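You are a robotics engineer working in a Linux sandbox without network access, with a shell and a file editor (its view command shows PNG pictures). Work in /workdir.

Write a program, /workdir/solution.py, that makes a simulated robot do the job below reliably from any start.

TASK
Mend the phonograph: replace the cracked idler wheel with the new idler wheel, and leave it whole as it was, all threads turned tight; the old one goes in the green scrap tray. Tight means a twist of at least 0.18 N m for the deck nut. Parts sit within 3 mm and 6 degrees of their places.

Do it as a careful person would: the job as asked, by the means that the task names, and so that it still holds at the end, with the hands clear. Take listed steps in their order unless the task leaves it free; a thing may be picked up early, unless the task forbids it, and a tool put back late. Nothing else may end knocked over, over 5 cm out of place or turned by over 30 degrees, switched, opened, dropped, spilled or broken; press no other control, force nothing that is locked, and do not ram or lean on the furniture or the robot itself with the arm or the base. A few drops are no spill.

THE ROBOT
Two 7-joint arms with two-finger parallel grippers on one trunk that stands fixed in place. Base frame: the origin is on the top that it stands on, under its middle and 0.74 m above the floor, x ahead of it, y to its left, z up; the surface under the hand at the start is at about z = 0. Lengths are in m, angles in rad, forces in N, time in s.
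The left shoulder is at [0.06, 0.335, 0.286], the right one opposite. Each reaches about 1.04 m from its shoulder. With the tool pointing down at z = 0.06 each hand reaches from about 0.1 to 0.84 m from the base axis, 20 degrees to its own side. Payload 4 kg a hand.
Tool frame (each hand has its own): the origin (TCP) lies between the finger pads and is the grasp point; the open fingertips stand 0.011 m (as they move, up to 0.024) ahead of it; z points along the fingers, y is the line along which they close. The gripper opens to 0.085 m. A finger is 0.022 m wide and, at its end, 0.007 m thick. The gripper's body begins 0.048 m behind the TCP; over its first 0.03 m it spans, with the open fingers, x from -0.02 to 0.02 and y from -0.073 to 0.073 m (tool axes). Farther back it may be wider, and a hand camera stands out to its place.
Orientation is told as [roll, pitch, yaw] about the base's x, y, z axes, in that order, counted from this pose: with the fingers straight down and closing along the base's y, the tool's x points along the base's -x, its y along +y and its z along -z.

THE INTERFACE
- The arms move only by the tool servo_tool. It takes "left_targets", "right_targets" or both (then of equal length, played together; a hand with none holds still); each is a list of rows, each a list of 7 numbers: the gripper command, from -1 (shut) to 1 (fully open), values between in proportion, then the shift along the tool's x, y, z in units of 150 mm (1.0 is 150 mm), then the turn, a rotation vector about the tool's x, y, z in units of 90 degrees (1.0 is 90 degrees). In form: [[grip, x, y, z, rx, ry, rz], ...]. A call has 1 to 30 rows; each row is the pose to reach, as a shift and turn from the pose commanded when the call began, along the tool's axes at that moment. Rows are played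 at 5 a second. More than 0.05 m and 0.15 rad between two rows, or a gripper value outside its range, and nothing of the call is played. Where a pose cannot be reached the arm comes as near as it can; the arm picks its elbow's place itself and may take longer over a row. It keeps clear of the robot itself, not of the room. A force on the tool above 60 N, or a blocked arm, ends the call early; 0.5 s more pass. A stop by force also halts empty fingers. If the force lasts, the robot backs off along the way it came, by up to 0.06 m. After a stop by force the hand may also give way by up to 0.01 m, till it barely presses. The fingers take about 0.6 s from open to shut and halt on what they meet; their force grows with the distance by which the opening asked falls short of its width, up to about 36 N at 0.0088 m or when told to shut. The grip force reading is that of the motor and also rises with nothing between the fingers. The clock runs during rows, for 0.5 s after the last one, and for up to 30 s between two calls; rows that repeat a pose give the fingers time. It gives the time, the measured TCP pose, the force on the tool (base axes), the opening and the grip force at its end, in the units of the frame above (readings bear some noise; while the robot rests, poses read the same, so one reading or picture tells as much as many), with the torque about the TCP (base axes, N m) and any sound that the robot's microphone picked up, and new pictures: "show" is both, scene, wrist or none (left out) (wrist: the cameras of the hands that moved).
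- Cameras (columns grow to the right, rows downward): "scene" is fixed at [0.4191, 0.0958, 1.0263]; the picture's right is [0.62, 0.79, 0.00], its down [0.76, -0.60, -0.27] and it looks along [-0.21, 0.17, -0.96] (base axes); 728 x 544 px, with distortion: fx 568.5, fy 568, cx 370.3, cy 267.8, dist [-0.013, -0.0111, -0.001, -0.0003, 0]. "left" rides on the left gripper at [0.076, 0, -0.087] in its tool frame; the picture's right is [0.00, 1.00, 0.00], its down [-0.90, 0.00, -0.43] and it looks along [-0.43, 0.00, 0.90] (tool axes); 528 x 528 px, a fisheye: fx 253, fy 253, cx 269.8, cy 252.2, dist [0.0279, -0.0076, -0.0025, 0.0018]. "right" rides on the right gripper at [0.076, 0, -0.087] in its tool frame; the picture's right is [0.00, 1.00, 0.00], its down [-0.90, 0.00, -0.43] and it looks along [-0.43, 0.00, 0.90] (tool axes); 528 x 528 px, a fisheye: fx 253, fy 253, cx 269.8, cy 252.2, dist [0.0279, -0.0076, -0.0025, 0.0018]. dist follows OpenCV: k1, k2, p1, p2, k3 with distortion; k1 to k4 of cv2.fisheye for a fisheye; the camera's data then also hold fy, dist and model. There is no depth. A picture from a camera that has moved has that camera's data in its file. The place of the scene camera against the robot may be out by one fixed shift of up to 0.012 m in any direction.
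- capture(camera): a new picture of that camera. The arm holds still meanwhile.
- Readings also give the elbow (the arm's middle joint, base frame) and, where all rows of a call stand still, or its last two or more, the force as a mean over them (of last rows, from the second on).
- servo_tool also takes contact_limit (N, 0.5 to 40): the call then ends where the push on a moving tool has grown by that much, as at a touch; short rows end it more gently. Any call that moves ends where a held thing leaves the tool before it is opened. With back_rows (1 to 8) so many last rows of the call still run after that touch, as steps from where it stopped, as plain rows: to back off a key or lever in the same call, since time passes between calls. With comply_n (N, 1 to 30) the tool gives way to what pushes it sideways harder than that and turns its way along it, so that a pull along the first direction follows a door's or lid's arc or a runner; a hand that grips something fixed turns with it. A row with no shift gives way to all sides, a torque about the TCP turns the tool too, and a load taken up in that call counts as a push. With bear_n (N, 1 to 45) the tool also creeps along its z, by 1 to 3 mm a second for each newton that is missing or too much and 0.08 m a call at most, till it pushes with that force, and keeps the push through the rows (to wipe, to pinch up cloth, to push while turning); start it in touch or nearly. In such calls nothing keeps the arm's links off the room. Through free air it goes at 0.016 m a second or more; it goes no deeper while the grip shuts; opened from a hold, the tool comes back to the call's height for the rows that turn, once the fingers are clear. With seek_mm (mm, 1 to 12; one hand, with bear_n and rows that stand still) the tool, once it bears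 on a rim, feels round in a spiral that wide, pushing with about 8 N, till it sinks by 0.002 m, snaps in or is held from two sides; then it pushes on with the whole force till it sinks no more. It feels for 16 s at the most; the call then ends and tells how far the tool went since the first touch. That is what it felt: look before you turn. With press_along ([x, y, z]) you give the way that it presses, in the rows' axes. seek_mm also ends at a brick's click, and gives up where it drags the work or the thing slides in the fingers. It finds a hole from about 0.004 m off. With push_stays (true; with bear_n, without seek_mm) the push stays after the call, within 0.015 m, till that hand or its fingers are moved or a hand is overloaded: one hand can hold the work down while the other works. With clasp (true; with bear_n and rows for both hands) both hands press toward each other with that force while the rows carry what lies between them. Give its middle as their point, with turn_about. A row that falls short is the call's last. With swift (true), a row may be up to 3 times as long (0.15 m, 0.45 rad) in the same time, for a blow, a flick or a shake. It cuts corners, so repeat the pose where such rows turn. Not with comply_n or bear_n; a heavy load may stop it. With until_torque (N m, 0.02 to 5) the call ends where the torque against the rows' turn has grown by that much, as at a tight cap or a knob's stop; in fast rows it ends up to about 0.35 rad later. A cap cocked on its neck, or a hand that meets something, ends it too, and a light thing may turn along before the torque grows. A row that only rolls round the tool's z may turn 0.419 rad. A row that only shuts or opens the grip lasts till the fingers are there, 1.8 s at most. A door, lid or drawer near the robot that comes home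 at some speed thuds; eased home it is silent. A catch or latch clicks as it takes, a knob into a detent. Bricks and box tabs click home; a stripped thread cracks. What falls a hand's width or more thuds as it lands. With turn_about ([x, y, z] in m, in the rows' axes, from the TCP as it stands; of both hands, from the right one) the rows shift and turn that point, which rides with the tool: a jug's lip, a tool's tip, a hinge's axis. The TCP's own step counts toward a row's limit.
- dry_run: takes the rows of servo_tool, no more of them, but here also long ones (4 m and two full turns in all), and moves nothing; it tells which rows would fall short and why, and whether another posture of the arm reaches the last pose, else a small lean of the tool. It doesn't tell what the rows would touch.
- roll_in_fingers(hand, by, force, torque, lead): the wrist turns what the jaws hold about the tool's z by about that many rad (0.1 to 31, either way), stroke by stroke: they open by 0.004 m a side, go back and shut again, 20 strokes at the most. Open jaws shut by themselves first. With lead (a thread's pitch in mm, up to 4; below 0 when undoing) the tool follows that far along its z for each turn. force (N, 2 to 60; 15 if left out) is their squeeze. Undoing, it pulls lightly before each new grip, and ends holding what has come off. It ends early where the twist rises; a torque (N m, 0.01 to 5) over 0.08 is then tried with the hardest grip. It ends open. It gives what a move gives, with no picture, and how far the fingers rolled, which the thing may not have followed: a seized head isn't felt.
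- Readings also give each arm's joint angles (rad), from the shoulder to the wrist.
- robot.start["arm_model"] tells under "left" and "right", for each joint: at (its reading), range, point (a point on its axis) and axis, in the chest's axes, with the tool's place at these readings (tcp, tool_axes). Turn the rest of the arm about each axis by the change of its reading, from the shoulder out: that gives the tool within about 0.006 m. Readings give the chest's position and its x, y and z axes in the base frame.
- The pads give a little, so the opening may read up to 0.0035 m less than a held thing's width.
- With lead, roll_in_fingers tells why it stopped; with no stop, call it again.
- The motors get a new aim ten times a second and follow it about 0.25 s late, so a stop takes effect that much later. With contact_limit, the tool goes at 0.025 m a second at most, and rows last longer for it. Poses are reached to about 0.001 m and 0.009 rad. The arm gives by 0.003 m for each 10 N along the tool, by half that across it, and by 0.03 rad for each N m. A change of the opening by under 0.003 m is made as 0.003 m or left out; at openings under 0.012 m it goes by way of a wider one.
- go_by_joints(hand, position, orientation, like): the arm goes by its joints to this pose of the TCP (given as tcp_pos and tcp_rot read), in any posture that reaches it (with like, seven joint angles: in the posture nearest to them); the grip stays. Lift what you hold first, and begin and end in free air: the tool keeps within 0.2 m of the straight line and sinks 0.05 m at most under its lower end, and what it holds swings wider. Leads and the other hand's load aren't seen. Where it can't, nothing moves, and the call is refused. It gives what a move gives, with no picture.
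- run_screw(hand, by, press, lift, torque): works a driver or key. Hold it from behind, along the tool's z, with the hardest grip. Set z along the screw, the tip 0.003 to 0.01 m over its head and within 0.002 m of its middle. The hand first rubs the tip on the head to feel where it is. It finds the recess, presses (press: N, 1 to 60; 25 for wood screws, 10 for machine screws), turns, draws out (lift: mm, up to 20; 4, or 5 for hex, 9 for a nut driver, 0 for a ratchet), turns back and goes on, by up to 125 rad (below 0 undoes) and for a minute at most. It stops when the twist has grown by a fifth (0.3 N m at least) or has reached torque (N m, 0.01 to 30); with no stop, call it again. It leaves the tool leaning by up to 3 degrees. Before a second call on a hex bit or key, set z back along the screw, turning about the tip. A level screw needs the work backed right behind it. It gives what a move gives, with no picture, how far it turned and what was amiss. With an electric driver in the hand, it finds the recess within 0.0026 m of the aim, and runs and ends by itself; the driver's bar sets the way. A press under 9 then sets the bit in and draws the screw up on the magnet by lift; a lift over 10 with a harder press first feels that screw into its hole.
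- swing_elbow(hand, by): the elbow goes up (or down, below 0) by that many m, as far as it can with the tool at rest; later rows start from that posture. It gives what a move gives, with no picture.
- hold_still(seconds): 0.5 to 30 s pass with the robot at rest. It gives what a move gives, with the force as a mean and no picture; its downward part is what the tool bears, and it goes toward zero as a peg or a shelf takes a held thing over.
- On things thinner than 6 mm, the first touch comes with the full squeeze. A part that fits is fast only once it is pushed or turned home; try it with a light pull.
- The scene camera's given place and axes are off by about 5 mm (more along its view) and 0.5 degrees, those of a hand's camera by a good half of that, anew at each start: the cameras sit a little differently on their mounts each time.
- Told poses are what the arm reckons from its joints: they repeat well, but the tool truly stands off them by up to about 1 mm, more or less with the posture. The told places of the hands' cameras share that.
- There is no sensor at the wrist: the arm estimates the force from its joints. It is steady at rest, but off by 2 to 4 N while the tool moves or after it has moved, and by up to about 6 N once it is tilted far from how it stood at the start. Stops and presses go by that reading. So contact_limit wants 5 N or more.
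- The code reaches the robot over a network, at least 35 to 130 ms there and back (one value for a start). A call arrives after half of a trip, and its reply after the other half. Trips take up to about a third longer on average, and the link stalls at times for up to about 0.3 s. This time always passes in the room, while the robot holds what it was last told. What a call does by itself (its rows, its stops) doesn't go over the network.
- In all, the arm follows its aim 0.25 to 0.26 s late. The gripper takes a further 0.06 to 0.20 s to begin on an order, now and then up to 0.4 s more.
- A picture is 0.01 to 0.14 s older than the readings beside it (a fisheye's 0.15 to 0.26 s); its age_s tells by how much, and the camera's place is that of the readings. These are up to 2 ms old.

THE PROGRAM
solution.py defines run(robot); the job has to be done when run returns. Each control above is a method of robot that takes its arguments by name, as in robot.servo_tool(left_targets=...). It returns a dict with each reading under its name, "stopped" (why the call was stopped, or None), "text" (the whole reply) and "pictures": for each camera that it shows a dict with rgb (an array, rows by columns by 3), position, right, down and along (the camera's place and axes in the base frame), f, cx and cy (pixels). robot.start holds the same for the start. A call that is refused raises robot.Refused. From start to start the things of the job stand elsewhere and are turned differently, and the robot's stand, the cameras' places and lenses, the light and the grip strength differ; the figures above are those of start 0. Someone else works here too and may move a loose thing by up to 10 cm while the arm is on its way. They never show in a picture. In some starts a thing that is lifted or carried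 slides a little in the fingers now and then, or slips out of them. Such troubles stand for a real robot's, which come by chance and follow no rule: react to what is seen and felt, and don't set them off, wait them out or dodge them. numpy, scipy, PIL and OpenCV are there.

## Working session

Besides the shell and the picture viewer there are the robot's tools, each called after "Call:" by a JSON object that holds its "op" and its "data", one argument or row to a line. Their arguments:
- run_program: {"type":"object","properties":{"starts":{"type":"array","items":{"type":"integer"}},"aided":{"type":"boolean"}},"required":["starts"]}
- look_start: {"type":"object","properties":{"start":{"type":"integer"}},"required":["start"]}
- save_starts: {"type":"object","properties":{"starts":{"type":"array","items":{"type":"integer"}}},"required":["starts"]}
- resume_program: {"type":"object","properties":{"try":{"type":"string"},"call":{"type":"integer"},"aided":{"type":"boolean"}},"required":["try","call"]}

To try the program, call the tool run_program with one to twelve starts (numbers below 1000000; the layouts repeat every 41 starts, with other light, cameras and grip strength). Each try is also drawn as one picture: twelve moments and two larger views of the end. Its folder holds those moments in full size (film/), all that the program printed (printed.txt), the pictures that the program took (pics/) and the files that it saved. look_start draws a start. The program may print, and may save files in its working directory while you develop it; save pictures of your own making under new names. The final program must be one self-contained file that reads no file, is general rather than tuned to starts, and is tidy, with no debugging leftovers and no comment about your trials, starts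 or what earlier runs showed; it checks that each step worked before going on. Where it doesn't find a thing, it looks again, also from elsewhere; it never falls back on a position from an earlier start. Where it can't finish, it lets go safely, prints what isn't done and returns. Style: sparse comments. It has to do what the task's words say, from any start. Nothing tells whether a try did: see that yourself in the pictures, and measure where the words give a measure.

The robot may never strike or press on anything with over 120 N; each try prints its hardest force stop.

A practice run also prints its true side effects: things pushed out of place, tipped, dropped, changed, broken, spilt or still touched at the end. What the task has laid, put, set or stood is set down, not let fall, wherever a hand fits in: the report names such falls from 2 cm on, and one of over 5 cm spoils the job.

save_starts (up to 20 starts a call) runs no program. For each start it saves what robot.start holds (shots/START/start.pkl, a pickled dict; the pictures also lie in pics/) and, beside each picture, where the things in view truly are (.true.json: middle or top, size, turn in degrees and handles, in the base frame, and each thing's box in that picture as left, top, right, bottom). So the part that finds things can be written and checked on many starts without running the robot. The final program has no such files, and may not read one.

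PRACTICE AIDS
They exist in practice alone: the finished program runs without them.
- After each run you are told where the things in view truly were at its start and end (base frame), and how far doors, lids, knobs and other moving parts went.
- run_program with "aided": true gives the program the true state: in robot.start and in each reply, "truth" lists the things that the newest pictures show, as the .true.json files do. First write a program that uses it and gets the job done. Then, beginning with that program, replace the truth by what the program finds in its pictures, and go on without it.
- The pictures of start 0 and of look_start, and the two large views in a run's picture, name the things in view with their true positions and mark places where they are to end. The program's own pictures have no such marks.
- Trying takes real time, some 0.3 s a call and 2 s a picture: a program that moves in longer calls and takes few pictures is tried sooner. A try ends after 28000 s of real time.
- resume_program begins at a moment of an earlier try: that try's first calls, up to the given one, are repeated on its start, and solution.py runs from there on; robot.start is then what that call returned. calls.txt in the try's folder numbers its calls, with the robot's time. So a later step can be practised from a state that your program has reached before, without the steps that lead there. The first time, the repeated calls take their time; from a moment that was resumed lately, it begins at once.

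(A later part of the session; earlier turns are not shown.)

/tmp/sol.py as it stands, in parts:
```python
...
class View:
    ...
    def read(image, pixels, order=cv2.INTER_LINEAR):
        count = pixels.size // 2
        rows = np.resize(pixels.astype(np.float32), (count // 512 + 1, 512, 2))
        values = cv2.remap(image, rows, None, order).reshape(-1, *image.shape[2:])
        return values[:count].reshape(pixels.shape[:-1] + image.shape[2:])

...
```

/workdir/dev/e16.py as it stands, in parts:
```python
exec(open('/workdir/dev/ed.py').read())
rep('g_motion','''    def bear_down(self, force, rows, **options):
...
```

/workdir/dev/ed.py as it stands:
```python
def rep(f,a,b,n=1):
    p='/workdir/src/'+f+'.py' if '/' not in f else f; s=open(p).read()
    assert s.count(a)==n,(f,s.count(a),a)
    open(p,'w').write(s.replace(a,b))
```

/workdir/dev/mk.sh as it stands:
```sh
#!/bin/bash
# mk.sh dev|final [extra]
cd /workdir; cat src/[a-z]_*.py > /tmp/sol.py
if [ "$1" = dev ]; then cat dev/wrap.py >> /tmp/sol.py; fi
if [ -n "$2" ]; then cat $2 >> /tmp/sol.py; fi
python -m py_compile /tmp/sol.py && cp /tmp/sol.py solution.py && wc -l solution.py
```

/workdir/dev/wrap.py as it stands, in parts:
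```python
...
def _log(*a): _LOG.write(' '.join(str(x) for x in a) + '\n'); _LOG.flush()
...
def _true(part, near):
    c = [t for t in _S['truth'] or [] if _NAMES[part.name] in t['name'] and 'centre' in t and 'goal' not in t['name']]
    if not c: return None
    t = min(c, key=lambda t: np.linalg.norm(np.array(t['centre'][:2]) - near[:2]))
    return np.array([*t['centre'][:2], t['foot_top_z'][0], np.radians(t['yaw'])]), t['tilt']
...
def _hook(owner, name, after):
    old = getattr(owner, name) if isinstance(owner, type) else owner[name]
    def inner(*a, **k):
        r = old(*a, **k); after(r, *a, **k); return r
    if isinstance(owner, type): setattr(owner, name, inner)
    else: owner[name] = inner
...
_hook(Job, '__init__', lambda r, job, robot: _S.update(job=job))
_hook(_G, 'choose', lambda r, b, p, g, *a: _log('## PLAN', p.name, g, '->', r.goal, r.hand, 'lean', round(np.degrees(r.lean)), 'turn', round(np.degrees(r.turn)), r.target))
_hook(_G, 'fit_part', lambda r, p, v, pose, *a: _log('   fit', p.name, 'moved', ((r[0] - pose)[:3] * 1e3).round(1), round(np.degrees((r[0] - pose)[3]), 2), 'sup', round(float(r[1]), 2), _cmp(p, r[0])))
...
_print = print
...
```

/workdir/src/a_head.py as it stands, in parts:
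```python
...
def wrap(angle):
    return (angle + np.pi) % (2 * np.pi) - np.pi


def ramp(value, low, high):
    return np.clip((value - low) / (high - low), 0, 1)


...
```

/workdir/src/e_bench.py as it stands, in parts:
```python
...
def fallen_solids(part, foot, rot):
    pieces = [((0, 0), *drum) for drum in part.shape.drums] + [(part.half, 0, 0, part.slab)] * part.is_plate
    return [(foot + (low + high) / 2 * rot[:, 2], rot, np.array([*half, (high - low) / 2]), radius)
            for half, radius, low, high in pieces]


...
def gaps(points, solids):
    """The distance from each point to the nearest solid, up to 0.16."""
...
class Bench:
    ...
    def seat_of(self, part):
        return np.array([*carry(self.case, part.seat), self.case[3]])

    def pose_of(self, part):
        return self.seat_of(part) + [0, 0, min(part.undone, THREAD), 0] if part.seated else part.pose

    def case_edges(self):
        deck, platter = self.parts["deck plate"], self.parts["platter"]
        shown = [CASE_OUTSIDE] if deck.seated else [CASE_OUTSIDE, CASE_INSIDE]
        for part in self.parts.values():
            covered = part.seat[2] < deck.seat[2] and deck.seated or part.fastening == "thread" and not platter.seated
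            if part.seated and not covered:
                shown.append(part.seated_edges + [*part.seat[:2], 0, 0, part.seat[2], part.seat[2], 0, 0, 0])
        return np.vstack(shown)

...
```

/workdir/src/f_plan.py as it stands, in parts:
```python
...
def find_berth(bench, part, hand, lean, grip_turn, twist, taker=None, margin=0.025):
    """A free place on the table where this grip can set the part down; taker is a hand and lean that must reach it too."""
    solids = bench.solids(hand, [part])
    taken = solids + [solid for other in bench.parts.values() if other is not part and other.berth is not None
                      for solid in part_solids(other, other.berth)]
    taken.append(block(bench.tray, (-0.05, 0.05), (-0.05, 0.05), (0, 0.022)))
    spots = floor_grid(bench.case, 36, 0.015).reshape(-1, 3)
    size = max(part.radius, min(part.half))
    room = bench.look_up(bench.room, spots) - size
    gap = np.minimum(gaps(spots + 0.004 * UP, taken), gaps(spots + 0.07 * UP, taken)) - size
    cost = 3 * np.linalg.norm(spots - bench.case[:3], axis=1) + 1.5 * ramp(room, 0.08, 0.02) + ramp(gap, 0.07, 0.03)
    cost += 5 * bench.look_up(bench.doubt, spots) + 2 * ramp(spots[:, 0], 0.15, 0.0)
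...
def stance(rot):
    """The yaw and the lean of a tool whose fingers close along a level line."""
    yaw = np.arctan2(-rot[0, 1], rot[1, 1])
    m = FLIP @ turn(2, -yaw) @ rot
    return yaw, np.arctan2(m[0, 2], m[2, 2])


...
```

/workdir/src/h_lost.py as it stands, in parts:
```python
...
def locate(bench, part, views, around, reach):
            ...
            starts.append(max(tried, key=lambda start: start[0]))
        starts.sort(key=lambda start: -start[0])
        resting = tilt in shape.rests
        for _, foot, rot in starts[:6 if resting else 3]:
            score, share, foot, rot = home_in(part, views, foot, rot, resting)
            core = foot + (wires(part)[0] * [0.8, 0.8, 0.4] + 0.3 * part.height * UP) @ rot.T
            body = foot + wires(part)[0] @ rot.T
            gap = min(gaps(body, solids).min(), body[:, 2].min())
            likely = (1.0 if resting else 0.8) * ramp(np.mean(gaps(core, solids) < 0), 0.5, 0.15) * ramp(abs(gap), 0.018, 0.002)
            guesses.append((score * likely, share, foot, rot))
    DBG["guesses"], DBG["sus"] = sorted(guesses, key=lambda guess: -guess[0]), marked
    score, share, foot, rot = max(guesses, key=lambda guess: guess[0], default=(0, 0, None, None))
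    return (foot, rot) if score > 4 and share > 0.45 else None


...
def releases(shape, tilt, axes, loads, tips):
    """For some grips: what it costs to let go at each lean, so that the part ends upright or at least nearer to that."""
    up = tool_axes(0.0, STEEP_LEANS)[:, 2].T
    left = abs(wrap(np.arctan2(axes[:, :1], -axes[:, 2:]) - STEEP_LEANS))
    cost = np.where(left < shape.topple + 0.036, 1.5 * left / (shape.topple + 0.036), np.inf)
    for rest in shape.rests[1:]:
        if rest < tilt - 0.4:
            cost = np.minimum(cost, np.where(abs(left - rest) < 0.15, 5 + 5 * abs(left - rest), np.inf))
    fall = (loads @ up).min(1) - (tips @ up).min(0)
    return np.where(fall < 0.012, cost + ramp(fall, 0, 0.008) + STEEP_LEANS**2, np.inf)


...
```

```bash
cd /workdir; cat > /tmp/e3.py <<'EOF'
exec(open('/workdir/dev/ed.py').read())
rep('e_bench','''            for part in self.parts.values():
                if part not in without and part.lie:
                    found += fallen_solids(part, *part.lie)
                elif part not in without and self.pose_of(part) is not None:
''','''            for part in (part for part in self.parts.values() if all(part.name != other.name for other in without)):
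                if part.lie:
                    found += fallen_solids(part, *part.lie)
                elif self.pose_of(part) is not None:
''')
rep('f_plan','if other is not part and other.berth is not None','if other.name != part.name and other.berth is not None')
rep('h_lost','''            likely = (1.0 if resting else 0.8) * ramp(np.mean(gaps(core, solids) < 0), 0.5, 0.15) * ramp(abs(gap), 0.018, 0.002)
''','''            likely = (1.0 if resting else 0.8) * ramp(np.mean(gaps(core, solids) < 0), 0.5, 0.15)
            likely *= np.interp(abs(gap), [0.0015, 0.005, 0.018], [1, 0.55, 0])
''')
rep('h_lost','''    cost = np.where(left < shape.topple + 0.036, 1.5 * left / (shape.topple + 0.036), np.inf)
    for rest in shape.rests[1:]:
        if rest < tilt - 0.4:
            cost = np.minimum(cost, np.where(abs(left - rest) < 0.15, 5 + 5 * abs(left - rest), np.inf))
''','''    cost = np.where(left < shape.topple + 0.036, 1.5 * left / (shape.topple + 0.036), np.inf)
    for rest in shape.rests[1:]:
        cost = np.minimum(cost, np.where(abs(left - rest) < 0.15, (5 if rest < tilt - 0.4 else 10) + 5 * abs(left - rest), 14))
''')
rep('h_lost','so that the part ends upright or at least nearer to that.','best so that the part ends upright or nearer to that.')
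EOF
python /tmp/e3.py; OMP_NUM_THREADS=1 python dev/l2.py '025_*' 0 10 19 25 18 15 14 23 2>&1 | sort -n
```

```text
0 start100 deck plate   tilt   0 z 0.000 t 4.5 pose z 0.000 t 6.7 left w 36+14 hold 4 L 0->0 left 0 mid [-5. -0. -3.] to [ 0.17 -0.13]
10 start102 deck plate   tilt  17 z 0.000 t 4.7 lie 17 t 0.8 left w 36+14 hold 3 L -4->12 left 1 mid [-0. -0. -3.] to [0.73 0.19]
14 start106 front nut    tilt   0 z 0.055 t 2.1 pose z 0.055 t 6.1 left w 25+14 hold 2 L 0->0 left 0 mid [ 0.  0. -6.] to [ 0.18 -0.15]
15 start106 front nut    tilt 180 z 0.055 t 2.2 lie 180 t 7.2 left w 25+14 hold 1 L -20->68 left 92 mid [ 4.  0. -4.] to [0.58 0.16]
18 start107 rear nut     tilt 180 z 0.000 NONE
19 start108 deck plate   tilt   0 z 0.000 t 4.2 pose z 0.000 t 7.1 left w 36+14 hold 4 L 0->0 left 0 mid [-5.  0. -3.] to [ 0.29 -0.28]
23 start109 front nut    tilt   0 z 0.000 t 2.2 pose z 0.000 t 11.0 left w 25+14 hold 2 L 4->4 left 0 mid [-5.  0. -6.] to [0.31 0.09]
25 start110 old wheel    tilt 146 z 0.009 t 2.6 lie 146 t 1.3 left w 48+14 hold 8 L 0->0 left 146 mid [ 2. -0. -3.] to [ 0.6  -0.03]
```

```bash
cd /workdir; OMP_NUM_THREADS=1 python dev/l1.py '025_*' 18 15 14 23 7 12 13 20 6 25 2>&1 | sort -n
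```

```text
6 start101 old wheel    tilt 180 sus [0] t 2.9 ok   | 23.6 0.71 t180 e[0, -1, 0] | 17.6 0.68 t173 e[0, -2, 0] | 13.8 0.53 t11 e[1, 0, 10]
7 start102 spindle cap  tilt 180 sus [2] t 3.8 ok   | 13.0 0.68 t180 e[0, 0, -1] | 10.9 0.66 t177 e[0, 0, -1] | 10.2 0.71 t0 e[0, 0, 2]
12 start104 spindle cap  tilt 180 sus [2] t 4.6 ok   | 12.0 0.63 t180 e[0, 1, -1] | 8.3 0.62 t0 e[0, 1, 2] | 6.7 0.54 t169 e[0, 0, -1]
13 start105 spindle cap  tilt  84 sus [1] t 3.7 ok   | 5.7 0.55 t90 e[-1, 0, -2] | 5.1 0.63 t0 e[214, 53, 21] | 5.0 0.49 t0 e[-3, -1, -6]
14 start106 front nut    tilt   0 sus [2] t 2.8 ok   | 15.0 0.66 t0 e[-1, 0, 0] | 12.2 0.67 t1 e[0, 0, 0] | 8.5 0.58 t20 e[0, -2, -1]
15 start106 front nut    tilt 180 sus [1] t 2.7 ok   | 12.8 0.50 t180 e[0, 0, -2] | 6.7 0.47 t175 e[0, 0, -2] | 5.6 0.54 t0 e[-1, 0, -5]
18 start107 rear nut     tilt 180 sus [0] t 2.8 ok   | 8.1 0.45 t180 e[0, 0, -1] | 5.8 0.56 t0 e[0, 0, -5] | 4.4 0.56 t4 e[0, -1, -5]
20 start108 keeper cap   tilt   0 sus [0, 6] t 3.7 ok   | 12.0 0.70 t0 e[-1, 0, 0] | 12.0 0.70 t0 e[-1, 0, 0] | 9.5 0.70 t3 e[-1, 0, 0]
23 start109 front nut    tilt   0 sus [0] t 2.6 ok   | 11.1 0.59 t0 e[-1, 0, 0] | 9.1 0.60 t2 e[-1, 0, 0] | 5.4 0.52 t7 e[0, 0, 3]
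25 start110 old wheel    tilt 146 sus [1] t 3.2 ok   | 27.1 0.73 t146 e[0, 0, -2] | 21.7 0.73 t146 e[0, 0, -2] | 21.5 0.72 t146 e[0, 0, -2]
```

```bash
cd /workdir; cat > /tmp/e4.py <<'EOF'
exec(open('/workdir/dev/ed.py').read())
rep('h_lost','score > 4 and share > 0.45','score > 4 and share > 0.42')
rep('/workdir/dev/wrap.py',"""_hook(_G, 'choose', lambda r, b, p, g, *a: _log(""","""_hook(Arm, 'look', lambda v, *a: setattr(v, 'n', _S['n']))
def _loc_log(r, bench, part, views, around, reach):
    t = _true(part, around if r is None else r[0]); s = 'NONE'
    if r is not None:
        s = f"tilt {np.degrees(np.arccos(r[1][2, 2].clip(-1, 1))):.0f} err {'' if t is None else ((r[0] + part.height / 2 * r[1][:, 2] - t[0][:3])[:2] * 1e3).round(0)}"
    _log('## LOC', repr(dict(name=part.name, ns=[v.n for v in views], around=np.round(around, 4).tolist(), reach=reach, true=t and t[0].round(4).tolist(), tilt=t and t[1])), '=>', s, [(round(float(g[0]), 1), round(float(g[1]), 2), round(np.degrees(np.arccos(g[3][2, 2].clip(-1, 1))))) for g in globals().get('DBG', {}).get('guesses', [])[:3]])
    if reach < 0.1 or r is None: _print(f"   {part.name}: {s} true z {t and round(t[0][2], 3)} tilt {t and t[1]}")
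_hook(_G, 'locate', _loc_log)
_hook(_G, 'on_pin', lambda r, b, p, vs: r and (_log('## ONPIN', p.name, [v.n for v in vs], _true(p, b.seat_of(p))), _print('   on pin')))
_hook(_G, 'plan_rescue', lambda r, b, p, a: _log('## RESCUE', p.name, r and (r.hand, round(r.pinch[0].width, 3), r.pinch[0].slack, 'L', round(np.degrees(stance(r.pinch[1][1])[1])), round(np.degrees(r.lean)), r.target)))
_hook(_G, 'choose', lambda r, b, p, g, *a: r and _log(""")
EOF
python /tmp/e4.py; dev/mk.sh dev
```

```text
2106 solution.py
```

Call:
{"op": "run_program", "data": {
  "starts": [42,43,48],
  "aided": true
}}

```text
start 42: the program ran to its end; ended at 19 s after 7 calls; force stops 0; side effects: none; picture: runs/026_start42/film.png
truly, at the start (base frame, m): phonograph case middle [0.36, -0.22, 0.053], turned 151.0 degrees; new idler wheel middle [0.171, -0.37, 0.009], turned -131.0 degrees; deck plate middle [0.379, -0.236, 0.064], turned 151.0 degrees; turntable platter middle [0.379, -0.236, 0.079], turned 151.0 degrees; singles adaptor ring middle [0.379, -0.236, 0.086], turned 151.0 degrees; deck nut middle [0.417, -0.346, 0.067], turned 151.0 degrees; deck nut middle [0.342, -0.126, 0.067], turned 151.0 degrees; spindle cap middle [0.379, -0.236, 0.104], turned 151.0 degrees; green scrap tray top [0.078, -0.105, 0.004], turned -46.0 degrees
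truly, at the end (base frame, m): phonograph case middle [0.36, -0.22, 0.053], turned 151.0 degrees; new idler wheel middle [0.171, -0.37, 0.009], turned -131.0 degrees; deck plate middle [0.379, -0.236, 0.064], turned 151.0 degrees; turntable platter middle [0.379, -0.236, 0.079], turned 151.0 degrees; singles adaptor ring middle [0.379, -0.236, 0.086], turned 151.0 degrees; deck nut middle [0.417, -0.346, 0.067], turned 151.0 degrees; deck nut middle [0.342, -0.126, 0.067], turned 151.0 degrees; spindle cap middle [0.379, -0.236, 0.104], turned 151.0 degrees; green scrap tray top [0.078, -0.105, 0.004], turned -46.0 degrees
                                               ~~~~~~~~~~~~~~~~~^^^^^^^^^^^^^^^^^^
  File "solution.py", line 684, in solids
    for part in (part for part in self.parts.values() if all(part.name != other.name for other in without)):
                ^^^^^^^^^^^^^^^^^^^^^^^^^^^^^^^^^^^^^^^^^^^^^^^^^^^^^^^^^^^^^^^^^^^^^^^^^^^^^^^^^^^^^^^^^^^
  File "solution.py", line 684, in <genexpr>
    for part in (part for part in self.parts.values() if all(part.name != other.name for other in without)):
                                                         ~~~^^^^^^^^^^^^^^^^^^^^^^^^^^^^^^^^^^^^^^^^^^^^^^
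  File "solution.py", line 684, in <genexpr>
    for part in (part for part in self.parts.values() if all(part.name != other.name for other in without)):
                                                                          ^^^^^^^^^^
AttributeError: 'NoneType' object has no attribute 'name'

end 18.6 s 7 calls, cpu 4

start 43: the program ran to its end; ended at 29 s after 7 calls; force stops 0; side effects: none; picture: runs/026_start43/film.png
truly, at the start (base frame, m): phonograph case middle [0.452, -0.014, 0.053], turned 131.0 degrees; new idler wheel middle [0.647, 0.211, 0.009], turned -133.0 degrees; deck plate middle [0.465, -0.036, 0.064], turned 131.0 degrees; turntable platter middle [0.465, -0.036, 0.079], turned 131.0 degrees; singles adaptor ring middle [0.465, -0.036, 0.086], turned 131.0 degrees; deck nut middle [0.464, -0.152, 0.067], turned 131.0 degrees; deck nut middle [0.466, 0.08, 0.067], turned 131.0 degrees; spindle cap middle [0.465, -0.036, 0.104], turned 131.0 degrees; green scrap tray top [0.201, 0.061, 0.004], turned 10.0 degrees; leaflet middle [0.443, -0.335, 0.133], turned 174.0 degrees; scrap tray middle [0.201, 0.061, 0.011], turned -170.0 degrees
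truly, at the end (base frame, m): phonograph case middle [0.452, -0.014, 0.053], turned 131.0 degrees; new idler wheel middle [0.647, 0.211, 0.009], turned -133.0 degrees; deck plate middle [0.465, -0.036, 0.064], turned 131.0 degrees; turntable platter middle [0.465, -0.036, 0.079], turned 131.0 degrees; singles adaptor ring middle [0.465, -0.036, 0.086], turned 131.0 degrees; deck nut middle [0.464, -0.152, 0.067], turned 131.0 degrees; deck nut middle [0.466, 0.08, 0.067], turned 131.0 degrees; spindle cap middle [0.465, -0.036, 0.104], turned 131.0 degrees; green scrap tray top [0.201, 0.061, 0.004], turned 10.0 degrees; leaflet middle [0.443, -0.335, 0.133], turned 174.0 degrees
                                               ~~~~~~~~~~~~~~~~~^^^^^^^^^^^^^^^^^^
  File "solution.py", line 684, in solids
    for part in (part for part in self.parts.values() if all(part.name != other.name for other in without)):
                ^^^^^^^^^^^^^^^^^^^^^^^^^^^^^^^^^^^^^^^^^^^^^^^^^^^^^^^^^^^^^^^^^^^^^^^^^^^^^^^^^^^^^^^^^^^
  File "solution.py", line 684, in <genexpr>
    for part in (part for part in self.parts.values() if all(part.name != other.name for other in without)):
                                                         ~~~^^^^^^^^^^^^^^^^^^^^^^^^^^^^^^^^^^^^^^^^^^^^^^
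  File "solution.py", line 684, in <genexpr>
    for part in (part for part in self.parts.values() if all(part.name != other.name for other in without)):
                                                                          ^^^^^^^^^^
AttributeError: 'NoneType' object has no attribute 'name'

end 29.1 s 7 calls, cpu 4

start 48: the program ran to its end; ended at 30 s after 7 calls; force stops 0; side effects: none; picture: runs/026_start48/film.png
truly, at the start (base frame, m): phonograph case middle [0.294, -0.096, 0.053], turned 32.0 degrees; new idler wheel middle [0.062, -0.146, 0.009], turned 67.0 degrees; deck plate middle [0.27, -0.105, 0.064], turned 32.0 degrees; turntable platter middle [0.27, -0.105, 0.079], turned 32.0 degrees; singles adaptor ring middle [0.27, -0.105, 0.086], turned 32.0 degrees; deck nut middle [0.155, -0.085, 0.067], turned 32.0 degrees; deck nut middle [0.384, -0.125, 0.067], turned 32.0 degrees; spindle cap middle [0.27, -0.105, 0.104], turned 32.0 degrees; green scrap tray top [0.578, -0.05, 0.004], turned -158.0 degrees; scrap tray middle [0.578, -0.05, 0.011], turned 22.0 degrees; leaflet middle [0.411, 0.216, 0.133], turned -3.0 degrees
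truly, at the end (base frame, m): phonograph case middle [0.294, -0.096, 0.053], turned 32.0 degrees; new idler wheel middle [0.062, -0.146, 0.009], turned 67.0 degrees; deck plate middle [0.27, -0.105, 0.064], turned 32.0 degrees; turntable platter middle [0.27, -0.105, 0.079], turned 32.0 degrees; singles adaptor ring middle [0.27, -0.105, 0.086], turned 32.0 degrees; deck nut middle [0.155, -0.085, 0.067], turned 32.0 degrees; deck nut middle [0.384, -0.125, 0.067], turned 32.0 degrees; spindle cap middle [0.27, -0.105, 0.104], turned 32.0 degrees; green scrap tray top [0.578, -0.05, 0.004], turned -158.0 degrees; leaflet middle [0.411, 0.216, 0.133], turned -3.0 degrees
                                               ~~~~~~~~~~~~~~~~~^^^^^^^^^^^^^^^^^^
  File "solution.py", line 684, in solids
    for part in (part for part in self.parts.values() if all(part.name != other.name for other in without)):
                ^^^^^^^^^^^^^^^^^^^^^^^^^^^^^^^^^^^^^^^^^^^^^^^^^^^^^^^^^^^^^^^^^^^^^^^^^^^^^^^^^^^^^^^^^^^
  File "solution.py", line 684, in <genexpr>
    for part in (part for part in self.parts.values() if all(part.name != other.name for other in without)):
                                                         ~~~^^^^^^^^^^^^^^^^^^^^^^^^^^^^^^^^^^^^^^^^^^^^^^
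  File "solution.py", line 684, in <genexpr>
    for part in (part for part in self.parts.values() if all(part.name != other.name for other in without)):
                                                                          ^^^^^^^^^^
AttributeError: 'NoneType' object has no attribute 'name'

end 29.3 s 7 calls, cpu 4
```

```bash
cd /workdir; cat > /tmp/e5.py <<'EOF'
exec(open('/workdir/dev/ed.py').read())
rep('e_bench','''            for part in (part for part in self.parts.values() if all(part.name != other.name for other in without)):
                if part.lie:
                    found += fallen_solids(part, *part.lie)
                elif self.pose_of(part) is not None:
''','''            left_out = [part.name for part in without if part]
            for name, part in self.parts.items():
                if name not in left_out and part.lie:
                    found += fallen_solids(part, *part.lie)
                elif name not in left_out and self.pose_of(part) is not None:
''')
EOF
python /tmp/e5.py; dev/mk.sh dev
```

```text
2107 solution.py
```

Call:
{"op": "run_program", "data": {
  "starts": [42,43,48],
  "aided": true
}}

```text
start 42: the program ran to its end; ended at 924 s after 450 calls; force stops 0; side effects: none; picture: runs/027_start42/film.png
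truly, at the start (base frame, m): phonograph case middle [0.36, -0.22, 0.053], turned 151.0 degrees; new idler wheel middle [0.171, -0.37, 0.009], turned -131.0 degrees; deck plate middle [0.379, -0.236, 0.064], turned 151.0 degrees; turntable platter middle [0.379, -0.236, 0.079], turned 151.0 degrees; singles adaptor ring middle [0.379, -0.236, 0.086], turned 151.0 degrees; deck nut middle [0.417, -0.346, 0.067], turned 151.0 degrees; deck nut middle [0.342, -0.126, 0.067], turned 151.0 degrees; spindle cap middle [0.379, -0.236, 0.104], turned 151.0 degrees; green scrap tray top [0.078, -0.105, 0.004], turned -46.0 degrees
truly, at the end (base frame, m): phonograph case middle [0.36, -0.22, 0.053], turned 150.0 degrees; new idler wheel middle [0.333, -0.21, 0.034], turned 153.0 degrees; deck plate middle [0.379, -0.236, 0.064], turned 151.0 degrees; turntable platter middle [0.379, -0.236, 0.079], turned 150.0 degrees; singles adaptor ring middle [0.379, -0.236, 0.086], turned 151.0 degrees; idler keeper cap middle [0.333, -0.21, 0.049], turned 151.0 degrees; deck nut middle [0.417, -0.346, 0.066], turned -54.0 degrees; deck nut middle [0.342, -0.126, 0.066], turned -48.0 degrees; spindle cap middle [0.379, -0.236, 0.104], turned 151.0 degrees; cracked idler wheel middle [0.078, -0.107, 0.013], turned 118.0 degrees; green scrap tray top [0.078, -0.105, 0.004], turned -46.0 degrees
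end 923.8 s 450 calls, cpu 23

start 43: the program ran to its end; ended at 497 s after 230 calls; force stops 0; side effects: none; picture: runs/027_start43/film.png
truly, at the start (base frame, m): phonograph case middle [0.452, -0.014, 0.053], turned 131.0 degrees; new idler wheel middle [0.647, 0.211, 0.009], turned -133.0 degrees; deck plate middle [0.465, -0.036, 0.064], turned 131.0 degrees; turntable platter middle [0.465, -0.036, 0.079], turned 131.0 degrees; singles adaptor ring middle [0.465, -0.036, 0.086], turned 131.0 degrees; deck nut middle [0.464, -0.152, 0.067], turned 131.0 degrees; deck nut middle [0.466, 0.08, 0.067], turned 131.0 degrees; spindle cap middle [0.465, -0.036, 0.104], turned 131.0 degrees; green scrap tray top [0.201, 0.061, 0.004], turned 10.0 degrees; leaflet middle [0.443, -0.335, 0.133], turned 174.0 degrees; scrap tray middle [0.201, 0.061, 0.011], turned -170.0 degrees
truly, at the end (base frame, m): phonograph case middle [0.452, -0.014, 0.053], turned 131.0 degrees; new idler wheel middle [0.647, 0.201, 0.009], turned -131.0 degrees; deck plate middle [0.301, 0.249, 0.009], turned 144.0 degrees; turntable platter middle [0.705, -0.125, 0.017], turned 116.0 degrees; singles adaptor ring middle [0.209, -0.065, 0.008], turned 165.0 degrees; idler keeper cap middle [0.136, 0.175, 0.005], turned 102.0 degrees; deck nut middle [0.57, -0.171, 0.008], turned -169.0 degrees; deck nut middle [0.345, -0.141, 0.008], turned -169.0 degrees; spindle cap middle [0.285, -0.111, 0.008], turned 142.0 degrees; cracked idler wheel middle [0.202, 0.062, 0.013], turned 105.0 degrees; green scrap tray top [0.2, 0.061, 0.004], turned 10.0 degrees
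[219] Trying again: the new wheel is no longer in the hand.
 line 2019, in run
    job.bring(*steps[0])
    ~~~~~~~~~^^^^^^^^^^^
  File "solution.py", line 2072, in inner
    r = old(*a, **k); after(r, *a, **k); return r
  File "solution.py", line 1953, in bring
    self.search(part)
    ~~~~~~~~~~~^^^^^^
  File "solution.py", line 1634, in search
    if self.look_for(part, part.lost[:3] + offset):
       ~~~~~~~~~~~~~^^^^^^^^^^^^^^^^^^^^^^^^^^^^^^
  File "solution.py", line 1649, in look_for
    lie = locate(bench, part, views, spot, 0.04 if close else 0.2) if len(views) > 1 else None
          ~~~~~~^^^^^^^^^^^^^^^^^^^^^^^^^^^^^^^^^^^^^^^^^^^^^^^^^^
  File "solution.py", line 2072, in inner
    r = old(*a, **k); after(r, *a, **k); return r
  File "solution.py", line 1321, in locate
    if np.linalg.norm((seat - around)[:2]) < reach:
                       ~~~~~^~~~~~~~
ValueError: operands could not be broadcast together with shapes (4,) (3,) 

end 496.9 s 230 calls, cpu 17

start 48: the program ran to its end; ended at 1058 s after 529 calls; force stops 0; side effects: none; picture: runs/027_start48/film.png
truly, at the start (base frame, m): phonograph case middle [0.294, -0.096, 0.053], turned 32.0 degrees; new idler wheel middle [0.062, -0.146, 0.009], turned 67.0 degrees; deck plate middle [0.27, -0.105, 0.064], turned 32.0 degrees; turntable platter middle [0.27, -0.105, 0.079], turned 32.0 degrees; singles adaptor ring middle [0.27, -0.105, 0.086], turned 32.0 degrees; deck nut middle [0.155, -0.085, 0.067], turned 32.0 degrees; deck nut middle [0.384, -0.125, 0.067], turned 32.0 degrees; spindle cap middle [0.27, -0.105, 0.104], turned 32.0 degrees; green scrap tray top [0.578, -0.05, 0.004], turned -158.0 degrees; scrap tray middle [0.578, -0.05, 0.011],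 turned 22.0 degrees; leaflet middle [0.411, 0.216, 0.133], turned -3.0 degrees
truly, at the end (base frame, m): phonograph case middle [0.293, -0.096, 0.053], turned 31.0 degrees; deck plate middle [0.269, -0.104, 0.064], turned 32.0 degrees; turntable platter middle [0.27, -0.104, 0.079], turned 32.0 degrees; singles adaptor ring middle [0.269, -0.104, 0.086], turned 33.0 degrees; deck nut middle [0.155, -0.084, 0.066], turned -177.0 degrees; deck nut middle [0.384, -0.125, 0.066], turned -178.0 degrees; spindle cap middle [0.269, -0.104, 0.104], turned 32.0 degrees; cracked idler wheel middle [0.579, -0.052, 0.013], turned 24.0 degrees; green scrap tray top [0.578, -0.05, 0.004], turned -158.0 degrees; leaflet middle [0.411, 0.216, 0.133], turned -3.0 degrees
[460] Trying again: the platter is not where it was.
end 1058.0 s 529 calls, cpu 26
```

```bash
cd /workdir; cat > /tmp/e6.py <<'EOF'
exec(open('/workdir/dev/ed.py').read())
s=open('/workdir/src/h_lost.py').read()
if '(seat - around)[:2]' in s: rep('h_lost','np.linalg.norm((seat - around)[:2]) < reach','np.linalg.norm(seat[:2] - around[:2]) < reach')
EOF
python /tmp/e6.py; grep -n "around" src/h_lost.py; (echo "DROPS, SEED, CHANCE = 3, 2, {'*':0.25,'spindle cap':0.2}"; cat dev/x_drop.py) > /tmp/x.py; dev/mk.sh dev /tmp/x.py; sed -n '/def search/,/# -- handling/p' src/i_job.py
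```

```text
48:def suspects(part, views, solids, around, reach):
52:    places = lattice(around[0] + axis, around[1] + axis, np.arange(0.004, 0.135, 0.003))
98:def locate(bench, part, views, around, reach):
101:    marked = list(islice(suspects(part, views, solids, around, reach), 3 if part.is_plate else 10))
102:    if np.linalg.norm(seat[:2] - around[:2]) < reach:
2131 solution.py
    def search(self, part):
        """Looks for a lost part round its last known place, and then farther off."""
        part.seated, part.pose, part.lie, part.undone = False, None, None, 0.0
        for offset in (np.zeros(3), *hoop(0.24, 0.0, 6)):
            if self.look_for(part, part.lost[:3] + offset):
                part.lost = None
                return
        raise Trouble(f"the {part.name} is not to be seen")

    def look_for(self, part, spot):
        """Looks round the spot from four sides, and again from close by at what seems to be the part."""
        bench = self.bench
        for close in (False, True):
            self.use(min(HANDS, key=lambda hand: abs(bearing(hand, spot)[1] - 0.45) + 0.15 * (hand != self.arm.hand)))
            height = max(spot[2] + 0.07 + part.size, 0.11) if close else 0.19
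            views = list(self.views_of(spot, [(height, *slant) for slant in SLANTS]))
            if on_pin(bench, part, views):
                part.seated, part.undone = True, THREAD * (part.fastening == "thread")
                return True
            lie = locate(bench, part, views, spot, 0.04 if close else 0.2) if len(views) > 1 else None
            if lie is None:
                return False
            spot = lie[0]
        lay(bench, part, *lie)
        return True

    # -- handling
```

Call:
{"op": "run_program", "data": {
  "starts": [112,113,114,115],
  "aided": true
}}

```text
start 112: the program ran to its end; ended at 1197 s after 602 calls; force stops 0; side effects: none; picture: runs/028_start112/film.png
truly, at the start (base frame, m): phonograph case middle [0.437, 0.152, 0.053], turned -157.0 degrees; new idler wheel middle [0.653, 0.183, 0.009], turned 82.0 degrees; deck plate middle [0.462, 0.157, 0.064], turned -157.0 degrees; turntable platter middle [0.462, 0.157, 0.079], turned -157.0 degrees; singles adaptor ring middle [0.462, 0.157, 0.086], turned -157.0 degrees; deck nut middle [0.572, 0.121, 0.067], turned -157.0 degrees; deck nut middle [0.352, 0.194, 0.067], turned -157.0 degrees; spindle cap middle [0.462, 0.157, 0.104], turned -157.0 degrees; green scrap tray top [0.137, 0.034, 0.004], turned -11.0 degrees; leaflet middle [0.507, -0.279, 0.133], turned -180.0 degrees; scrap tray middle [0.137, 0.034, 0.011], turned 169.0 degrees
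truly, at the end (base frame, m): phonograph case middle [0.438, 0.153, 0.053], turned -157.0 degrees; deck plate middle [0.463, 0.158, 0.064], turned -157.0 degrees; turntable platter middle [0.462, 0.158, 0.079], turned -157.0 degrees; singles adaptor ring middle [0.462, 0.158, 0.086], turned 158.0 degrees; deck nut middle [0.573, 0.121, 0.066], turned 1.0 degrees; deck nut middle [0.352, 0.195, 0.066], turned 2.0 degrees; spindle cap middle [0.462, 0.158, 0.104], turned -156.0 degrees; cracked idler wheel middle [0.144, 0.037, 0.013], turned -164.0 degrees; green scrap tray top [0.137, 0.034, 0.004], turned -11.0 degrees
DROP adaptor ring; [59] Trying again: the adaptor ring is no longer in the hand.
   adaptor ring: tilt 0 err  true z None tilt None
DROP platter; [99] Trying again: the platter is no longer in the hand.
   platter: tilt 22 err [2. 1.] true z -0.006 tilt 23
   platter: tilt 0 err [1. 2.] true z 0.0 tilt 0
DROP deck plate; [245] Trying again: the deck plate is no longer in the hand.
   deck plate: tilt 3 err [ 2. -0.] true z 0.094 tilt 3
   deck plate: tilt 1 err [1. 1.] true z 0.0 tilt 0
[412] Trying again: the front nut is not where it was.
end 1196.6 s 602 calls, cpu 71

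start 113: the program ran to its end; ended at 998 s after 486 calls; force stops 0; side effects: none; picture: runs/028_start113/film.png
truly, at the start (base frame, m): phonograph case middle [0.474, 0.037, 0.053], turned 157.0 degrees; new idler wheel middle [0.715, -0.098, 0.009], turned -75.0 degrees; deck plate middle [0.495, 0.023, 0.064], turned 157.0 degrees; turntable platter middle [0.495, 0.023, 0.079], turned 157.0 degrees; singles adaptor ring middle [0.495, 0.023, 0.086], turned 157.0 degrees; deck nut middle [0.544, -0.083, 0.067], turned 157.0 degrees; deck nut middle [0.445, 0.128, 0.067], turned 157.0 degrees; spindle cap middle [0.495, 0.023, 0.104], turned 157.0 degrees; green scrap tray top [0.129, 0.064, 0.004], turned 30.0 degrees; leaflet middle [0.481, -0.35, 0.133], turned 168.0 degrees
truly, at the end (base frame, m): phonograph case middle [0.474, 0.037, 0.053], turned 157.0 degrees; deck plate middle [0.495, 0.022, 0.064], turned 157.0 degrees; turntable platter middle [0.495, 0.023, 0.079], turned 157.0 degrees; singles adaptor ring middle [0.495, 0.023, 0.086], turned 157.0 degrees; deck nut middle [0.544, -0.083, 0.067], turned -46.0 degrees; deck nut middle [0.445, 0.127, 0.067], turned -67.0 degrees; spindle cap middle [0.495, 0.022, 0.104], turned 157.0 degrees; cracked idler wheel middle [0.133, 0.061, 0.013], turned 103.0 degrees; green scrap tray top [0.129, 0.064, 0.004], turned 30.0 degrees
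DROP front nut; [286] Trying again: the front nut is no longer in the hand.
   front nut: tilt 0 err [-0.  0.] true z 0.0 tilt 0
end 998.4 s 486 calls, cpu 23

start 114: the program ran to its end; ended at 398 s after 178 calls; force stops 1, the hardest at 60 N; side effects: none; picture: runs/028_start114/film.png
truly, at the start (base frame, m): phonograph case middle [0.424, 0.009, 0.053], turned 140.0 degrees; new idler wheel middle [0.678, 0.167, 0.009], turned 120.0 degrees; deck plate middle [0.439, -0.011, 0.064], turned 140.0 degrees; turntable platter middle [0.439, -0.011, 0.079], turned 140.0 degrees; singles adaptor ring middle [0.439, -0.011, 0.086], turned 140.0 degrees; deck nut middle [0.456, -0.126, 0.067], turned 140.0 degrees; deck nut middle [0.423, 0.104, 0.067], turned 140.0 degrees; spindle cap middle [0.439, -0.011, 0.104], turned 140.0 degrees; green scrap tray top [0.147, 0.036, 0.004], turned -6.0 degrees; leaflet middle [0.512, -0.3, 0.133], turned -177.0 degrees; scrap tray middle [0.147, 0.036, 0.011], turned 174.0 degrees
truly, at the end (base frame, m): phonograph case middle [0.423, 0.008, 0.053], turned 140.0 degrees; new idler wheel middle [0.678, 0.167, 0.009], turned 120.0 degrees; deck plate middle [0.439, -0.012, 0.064], turned 140.0 degrees; turntable platter middle [0.695, -0.057, 0.017], turned 121.0 degrees; singles adaptor ring middle [0.574, -0.132, 0.008], turned 112.0 degrees; deck nut middle [0.415, -0.141, 0.012], turned -82.0 degrees; deck nut middle [0.423, 0.103, 0.067], turned 140.0 degrees; spindle cap middle [0.29, -0.115, 0.008], turned 140.0 degrees; green scrap tray top [0.147, 0.036, 0.004], turned -6.0 degrees; leaflet middle [0.512, -0.3, 0.133], turned -177.0 degrees
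DROP rear nut; [108] Trying again: the rear nut is no longer in the hand.
   rear nut: NONE true z -0.005 tilt 90
   rear nut: NONE true z -0.005 tilt 90
   rear nut: NONE true z 0.059 tilt 0
   rear nut: NONE true z 0.059 tilt 0
   rear nut: NONE true z -0.005 tilt 90
   rear nut: NONE true z -0.005 tilt 90
   rear nut: NONE true z -0.005 tilt 90
[177] Stopped: the rear nut is not to be seen. Not done: rear nut to the table, front nut to the table, deck plate to the table, keeper cap to the table, old wheel to the tray, new wheel to the seat, keeper cap to the seat, deck plate to the seat, front nut to the seat, rear nut to the seat, platter to the seat, adaptor ring to the seat, spindle cap to the seat
end 397.8 s 178 calls, cpu 25

start 115: the program ran to its end; ended at 1040 s after 537 calls; force stops 0; side effects: none; picture: runs/028_start115/film.png
truly, at the start (base frame, m): phonograph case middle [0.426, 0.069, 0.053], turned -147.0 degrees; new idler wheel middle [0.535, -0.143, 0.009], turned 72.0 degrees; deck plate middle [0.45, 0.079, 0.064], turned -147.0 degrees; turntable platter middle [0.45, 0.079, 0.079], turned -147.0 degrees; singles adaptor ring middle [0.45, 0.079, 0.086], turned -147.0 degrees; deck nut middle [0.565, 0.062, 0.067], turned -147.0 degrees; deck nut middle [0.335, 0.095, 0.067], turned -147.0 degrees; spindle cap middle [0.45, 0.079, 0.104], turned -147.0 degrees; green scrap tray top [0.151, 0.026, 0.004], turned -11.0 degrees; leaflet middle [0.427, -0.338, 0.133], turned 175.0 degrees; scrap tray middle [0.151, 0.026, 0.011], turned 169.0 degrees
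truly, at the end (base frame, m): phonograph case middle [0.426, 0.069, 0.053], turned -147.0 degrees; deck plate middle [0.45, 0.078, 0.064], turned -147.0 degrees; turntable platter middle [0.449, 0.078, 0.079], turned -146.0 degrees; singles adaptor ring middle [0.449, 0.078, 0.086], turned -147.0 degrees; deck nut middle [0.564, 0.062, 0.066], turned -13.0 degrees; deck nut middle [0.334, 0.095, 0.066], turned -4.0 degrees; spindle cap middle [0.449, 0.079, 0.104], turned 176.0 degrees; cracked idler wheel middle [0.15, 0.024, 0.013], turned 162.0 degrees; green scrap tray top [0.151, 0.026, 0.004], turned -11.0 degrees
DROP spindle cap; [50] Trying again: the spindle cap is no longer in the hand.
   spindle cap: tilt 0 err [ 1. -0.] true z 0.0 tilt 0
DROP keeper cap; [211] Trying again: the keeper cap is no longer in the hand.
   keeper cap: tilt 0 err [-0. -0.] true z 0.055 tilt 0
DROP rear nut; [381] Trying again: the rear nut is no longer in the hand.
   rear nut: tilt 0 err [ 0. -1.] true z 0.0 tilt 0
end 1040.2 s 537 calls, cpu 33
```

```bash
cd /workdir; grep -n "## LOC\|## RESCUE\|## ONPIN\|## DROP" runs/028_start11[24]/log.txt | cut -c1-330; grep -n -i "force" runs/028_start114/log.txt | cut -c1-400 | head
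```

```text
runs/028_start112/log.txt:76:## DROP adaptor ring row 6 of 14
runs/028_start112/log.txt:92:## LOC {'name': 'adaptor ring', 'ns': [63, 65, 67, 69], 'around': [0.2986, 0.0069, 0.1217], 'reach': 0.2, 'true': None, 'tilt': None} => tilt 0 err  [(11.9, 0.6, 0), (10.5, 0.62, 3), (2.1, 0.4, 0)]
runs/028_start112/log.txt:105:## LOC {'name': 'adaptor ring', 'ns': [71, 73, 75, 77], 'around': [0.3289, -0.0011, 0.0007], 'reach': 0.04, 'true': None, 'tilt': None} => tilt 0 err  [(13.1, 0.62, 0), (10.3, 0.61, 4), (0.6, 0.42, 47)]
runs/028_start112/log.txt:133:## DROP platter row 3 of 13
runs/028_start112/log.txt:149:## LOC {'name': 'platter', 'ns': [103, 105, 107, 109], 'around': [0.5254, 0.0508, 0.1226], 'reach': 0.2, 'true': [0.548, 0.014, -0.006, -2.9147], 'tilt': 23} => tilt 22 err [2. 1.] [(15.8, 0.56, 22), (15.3, 0.56, 23), (14.9, 0.55, 23)]
runs/028_start112/log.txt:162:## LOC {'name': 'platter', 'ns': [111, 113, 115, 117], 'around': [0.5477, 0.0209, 0.0319], 'reach': 0.04, 'true': [0.548, 0.014, -0.006, -2.9147], 'tilt': 23} => tilt 22 err [2. 1.] [(16.9, 0.59, 22), (16.8, 0.59, 22), (16.8, 0.59, 23)]
runs/028_start112/log.txt:163:## RESCUE platter ('left', 0.024, 0.014, 'L', -8, 16, array([ 0.81,  0.22,  0.  , -2.44]))
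runs/028_start112/log.txt:186:## LOC {'name': 'platter', 'ns': [129, 131, 133, 135], 'around': [0.8092, 0.2171, 0.0], 'reach': 0.2, 'true': [0.807, 0.217, 0.0, -2.3562], 'tilt': 0} => tilt 0 err [1. 2.] [(26.8, 0.65, 0), (22.4, 0.66, 1), (17.3, 0.59, 2)]
runs/028_start112/log.txt:199:## LOC {'name': 'platter', 'ns': [137, 139, 141, 143], 'around': [0.8084, 0.2194, -0.0002], 'reach': 0.04, 'true': [0.807, 0.217, 0.0, -2.3562], 'tilt': 0} => tilt 0 err [1. 2.] [(26.2, 0.63, 0), (26.2, 0.63, 0), (26.2, 0.63, 0)]
runs/028_start112/log.txt:315:## DROP deck plate row 4 of 19
runs/028_start112/log.txt:331:## LOC {'name': 'deck plate', 'ns': [249, 251, 253, 255], 'around': [0.3544, 0.0291, 0.1217], 'reach': 0.2, 'true': [0.396, 0.071, 0.094, -2.9322], 'tilt': 3} => tilt 4 err [2. 0.] [(4.1, 0.44, 4), (3.6, 0.45, 4), (3.1, 0.43, 4)]
runs/028_start112/log.txt:344:## LOC {'name': 'deck plate', 'ns': [257, 259, 261, 263], 'around': [0.3982, 0.0716, 0.1006], 'reach': 0.04, 'true': [0.396, 0.071, 0.094, -2.9322], 'tilt': 3} => tilt 3 err [ 2. -0.] [(5.8, 0.5, 3), (2.0, 0.39, 0), (-1.4, 0.31, 6)]
runs/028_start112/log.txt:345:## RESCUE deck plate ('left', 0.036, 0.014, 'L', 8, 8, array([ 0.79,  0.23,  0.  , -1.4 ]))
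runs/028_start112/log.txt:372:## LOC {'name': 'deck plate', 'ns': [278, 281, 283, 285], 'around': [0.7945, 0.2329, 0.0], 'reach': 0.2, 'true': [0.795, 0.231, 0.0, -1.4486], 'tilt': 0} => tilt 0 err [2. 2.] [(14.9, 0.61, 0), (14.5, 0.62, 0), (-0.0, 0.3, 12)]
runs/028_start112/log.txt:385:## LOC {'name': 'deck plate', 'ns': [287, 289, 291, 293], 'around': [0.7967, 0.2327, 0.0021], 'reach': 0.04, 'true': [0.795, 0.231, 0.0, -1.4486], 'tilt': 0} => tilt 1 err [1. 1.] [(19.1, 0.63, 1), (17.2, 0.64, 1), (15.6, 0.62, 0)]
runs/028_start114/log.txt:132:## DROP rear nut row 7 of 20
runs/028_start114/log.txt:149:## LOC {'name': 'rear nut', 'ns': [113, 115, 117, 119], 'around': [0.4018, -0.1374, 0.1228], 'reach': 0.2, 'true': [0.415, -0.141, -0.005, -1.4312], 'tilt': 90} => NONE [(0.0, 0.37, 0), (-0.0, 0.24, 0), (-0.0, 0.17, 90)]
runs/028_start114/log.txt:162:## LOC {'name': 'rear nut', 'ns': [121, 123, 125, 127], 'around': [0.6418, -0.1374, 0.1228], 'reach': 0.2, 'true': [0.415, -0.141, -0.005, -1.4312], 'tilt': 90} => NONE [(0.2, 0.36, 0), (-0.0, 0.28, 0), (-0.0, 0.24, 0)]
runs/028_start114/log.txt:175:## LOC {'name': 'rear nut', 'ns': [129, 131, 133, 135], 'around': [0.5218, 0.0704, 0.1228], 'reach': 0.2, 'true': [0.423, 0.103, 0.059, 2.4435], 'tilt': 0} => NONE [(-0.0, 0.28, 0), (0.0, 0.62, 0), (-0.0, 0.3, 0)]
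runs/028_start114/log.txt:188:## LOC {'name': 'rear nut', 'ns': [137, 139, 141, 143], 'around': [0.2818, 0.0704, 0.1228], 'reach': 0.2, 'true': [0.423, 0.103, 0.059, 2.4435], 'tilt': 0} => NONE [(1.2, 0.4, 51), (0.9, 0.39, 51), (0.0, 0.53, 0)]
runs/028_start114/log.txt:205:## LOC {'name': 'rear nut', 'ns': [148, 151, 153, 155], 'around': [0.1618, -0.1374, 0.1228], 'reach': 0.2, 'true': [0.415, -0.141, -0.005, -1.4312], 'tilt': 90} => NONE [(-0.0, 0.29, 0), (-0.0, 0.32, 90), (-0.0, 0.29, 90)]
runs/028_start114/log.txt:218:## LOC {'name': 'rear nut', 'ns': [157, 159, 161, 163], 'around': [0.2818, -0.3453, 0.1228], 'reach': 0.2, 'true': [0.415, -0.141, -0.005, -1.4312], 'tilt': 90} => NONE [(0.1, 0.36, 57), (-0.0, 0.23, 90), (-0.2, 0.21, 180)]
runs/028_start114/log.txt:236:## LOC {'name': 'rear nut', 'ns': [169, 175, 177], 'around': [0.5218, -0.3453, 0.1228], 'reach': 0.2, 'true': [0.415, -0.141, -0.005, -1.4312], 'tilt': 90} => NONE [(-0.0, 0.28, 0), (-0.0, 0.21, 0), (-0.0, 0.31, 11)]
65:52 114.6 set_down/shift/_play_drop r 12 [0.2898, -0.115, 0.0253] [0.002, -0.001, -2.393] F [0.7, -0.9, 3.5] Tz 0.05 w 0.0289 gf 32.1 q3,7 0.093 0.183 stopped in row 8 (right hand): the force on the tool changed by as much as was asked; the commanded pose now lies on the row's line, as far along as the tool got
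78:62 131.3 set_down/shift/_play_drop r 12 [0.5736, -0.1318, 0.0259] [0.002, -0.002, -3.021] F [-0.6, -0.5, 3.4] Tz 0.21 w 0.0367 gf 31.9 q3,7 0.29 -0.017 stopped in row 9 (right hand): the force on the tool changed by as much as was asked; the commanded pose now lies on the row's line, as far along as the tool got
92:73 149.9 set_down/shift/_play_drop r 12 [0.6937, -0.0566, 0.0421] [-0.001, -0.002, -2.984] F [-0.9, -1.9, 0.2] Tz 0.12 w 0.0219 gf 31.4 q3,7 0.3 -0.136 stopped in row 9 (right hand): the force on the tool changed by as much as was asked; the commanded pose now lies on the row's line, as far along as the tool got
226:171 383.6 search/look_for/views_of/gets_to/travel/_play_drop r 4 [0.4669, -0.4681, 0.1989] [0.031, 0.033, 2.768] F [-1.0, 0.9, 1.3] Tz -0.22 w 0.0848 gf 0.1 q3,7 -0.098 -0.133 stopped in row 3 (right hand): the force on the tool passed its limit at 60 N (the readings are from after the stop); the commanded pose is now the measured one
```

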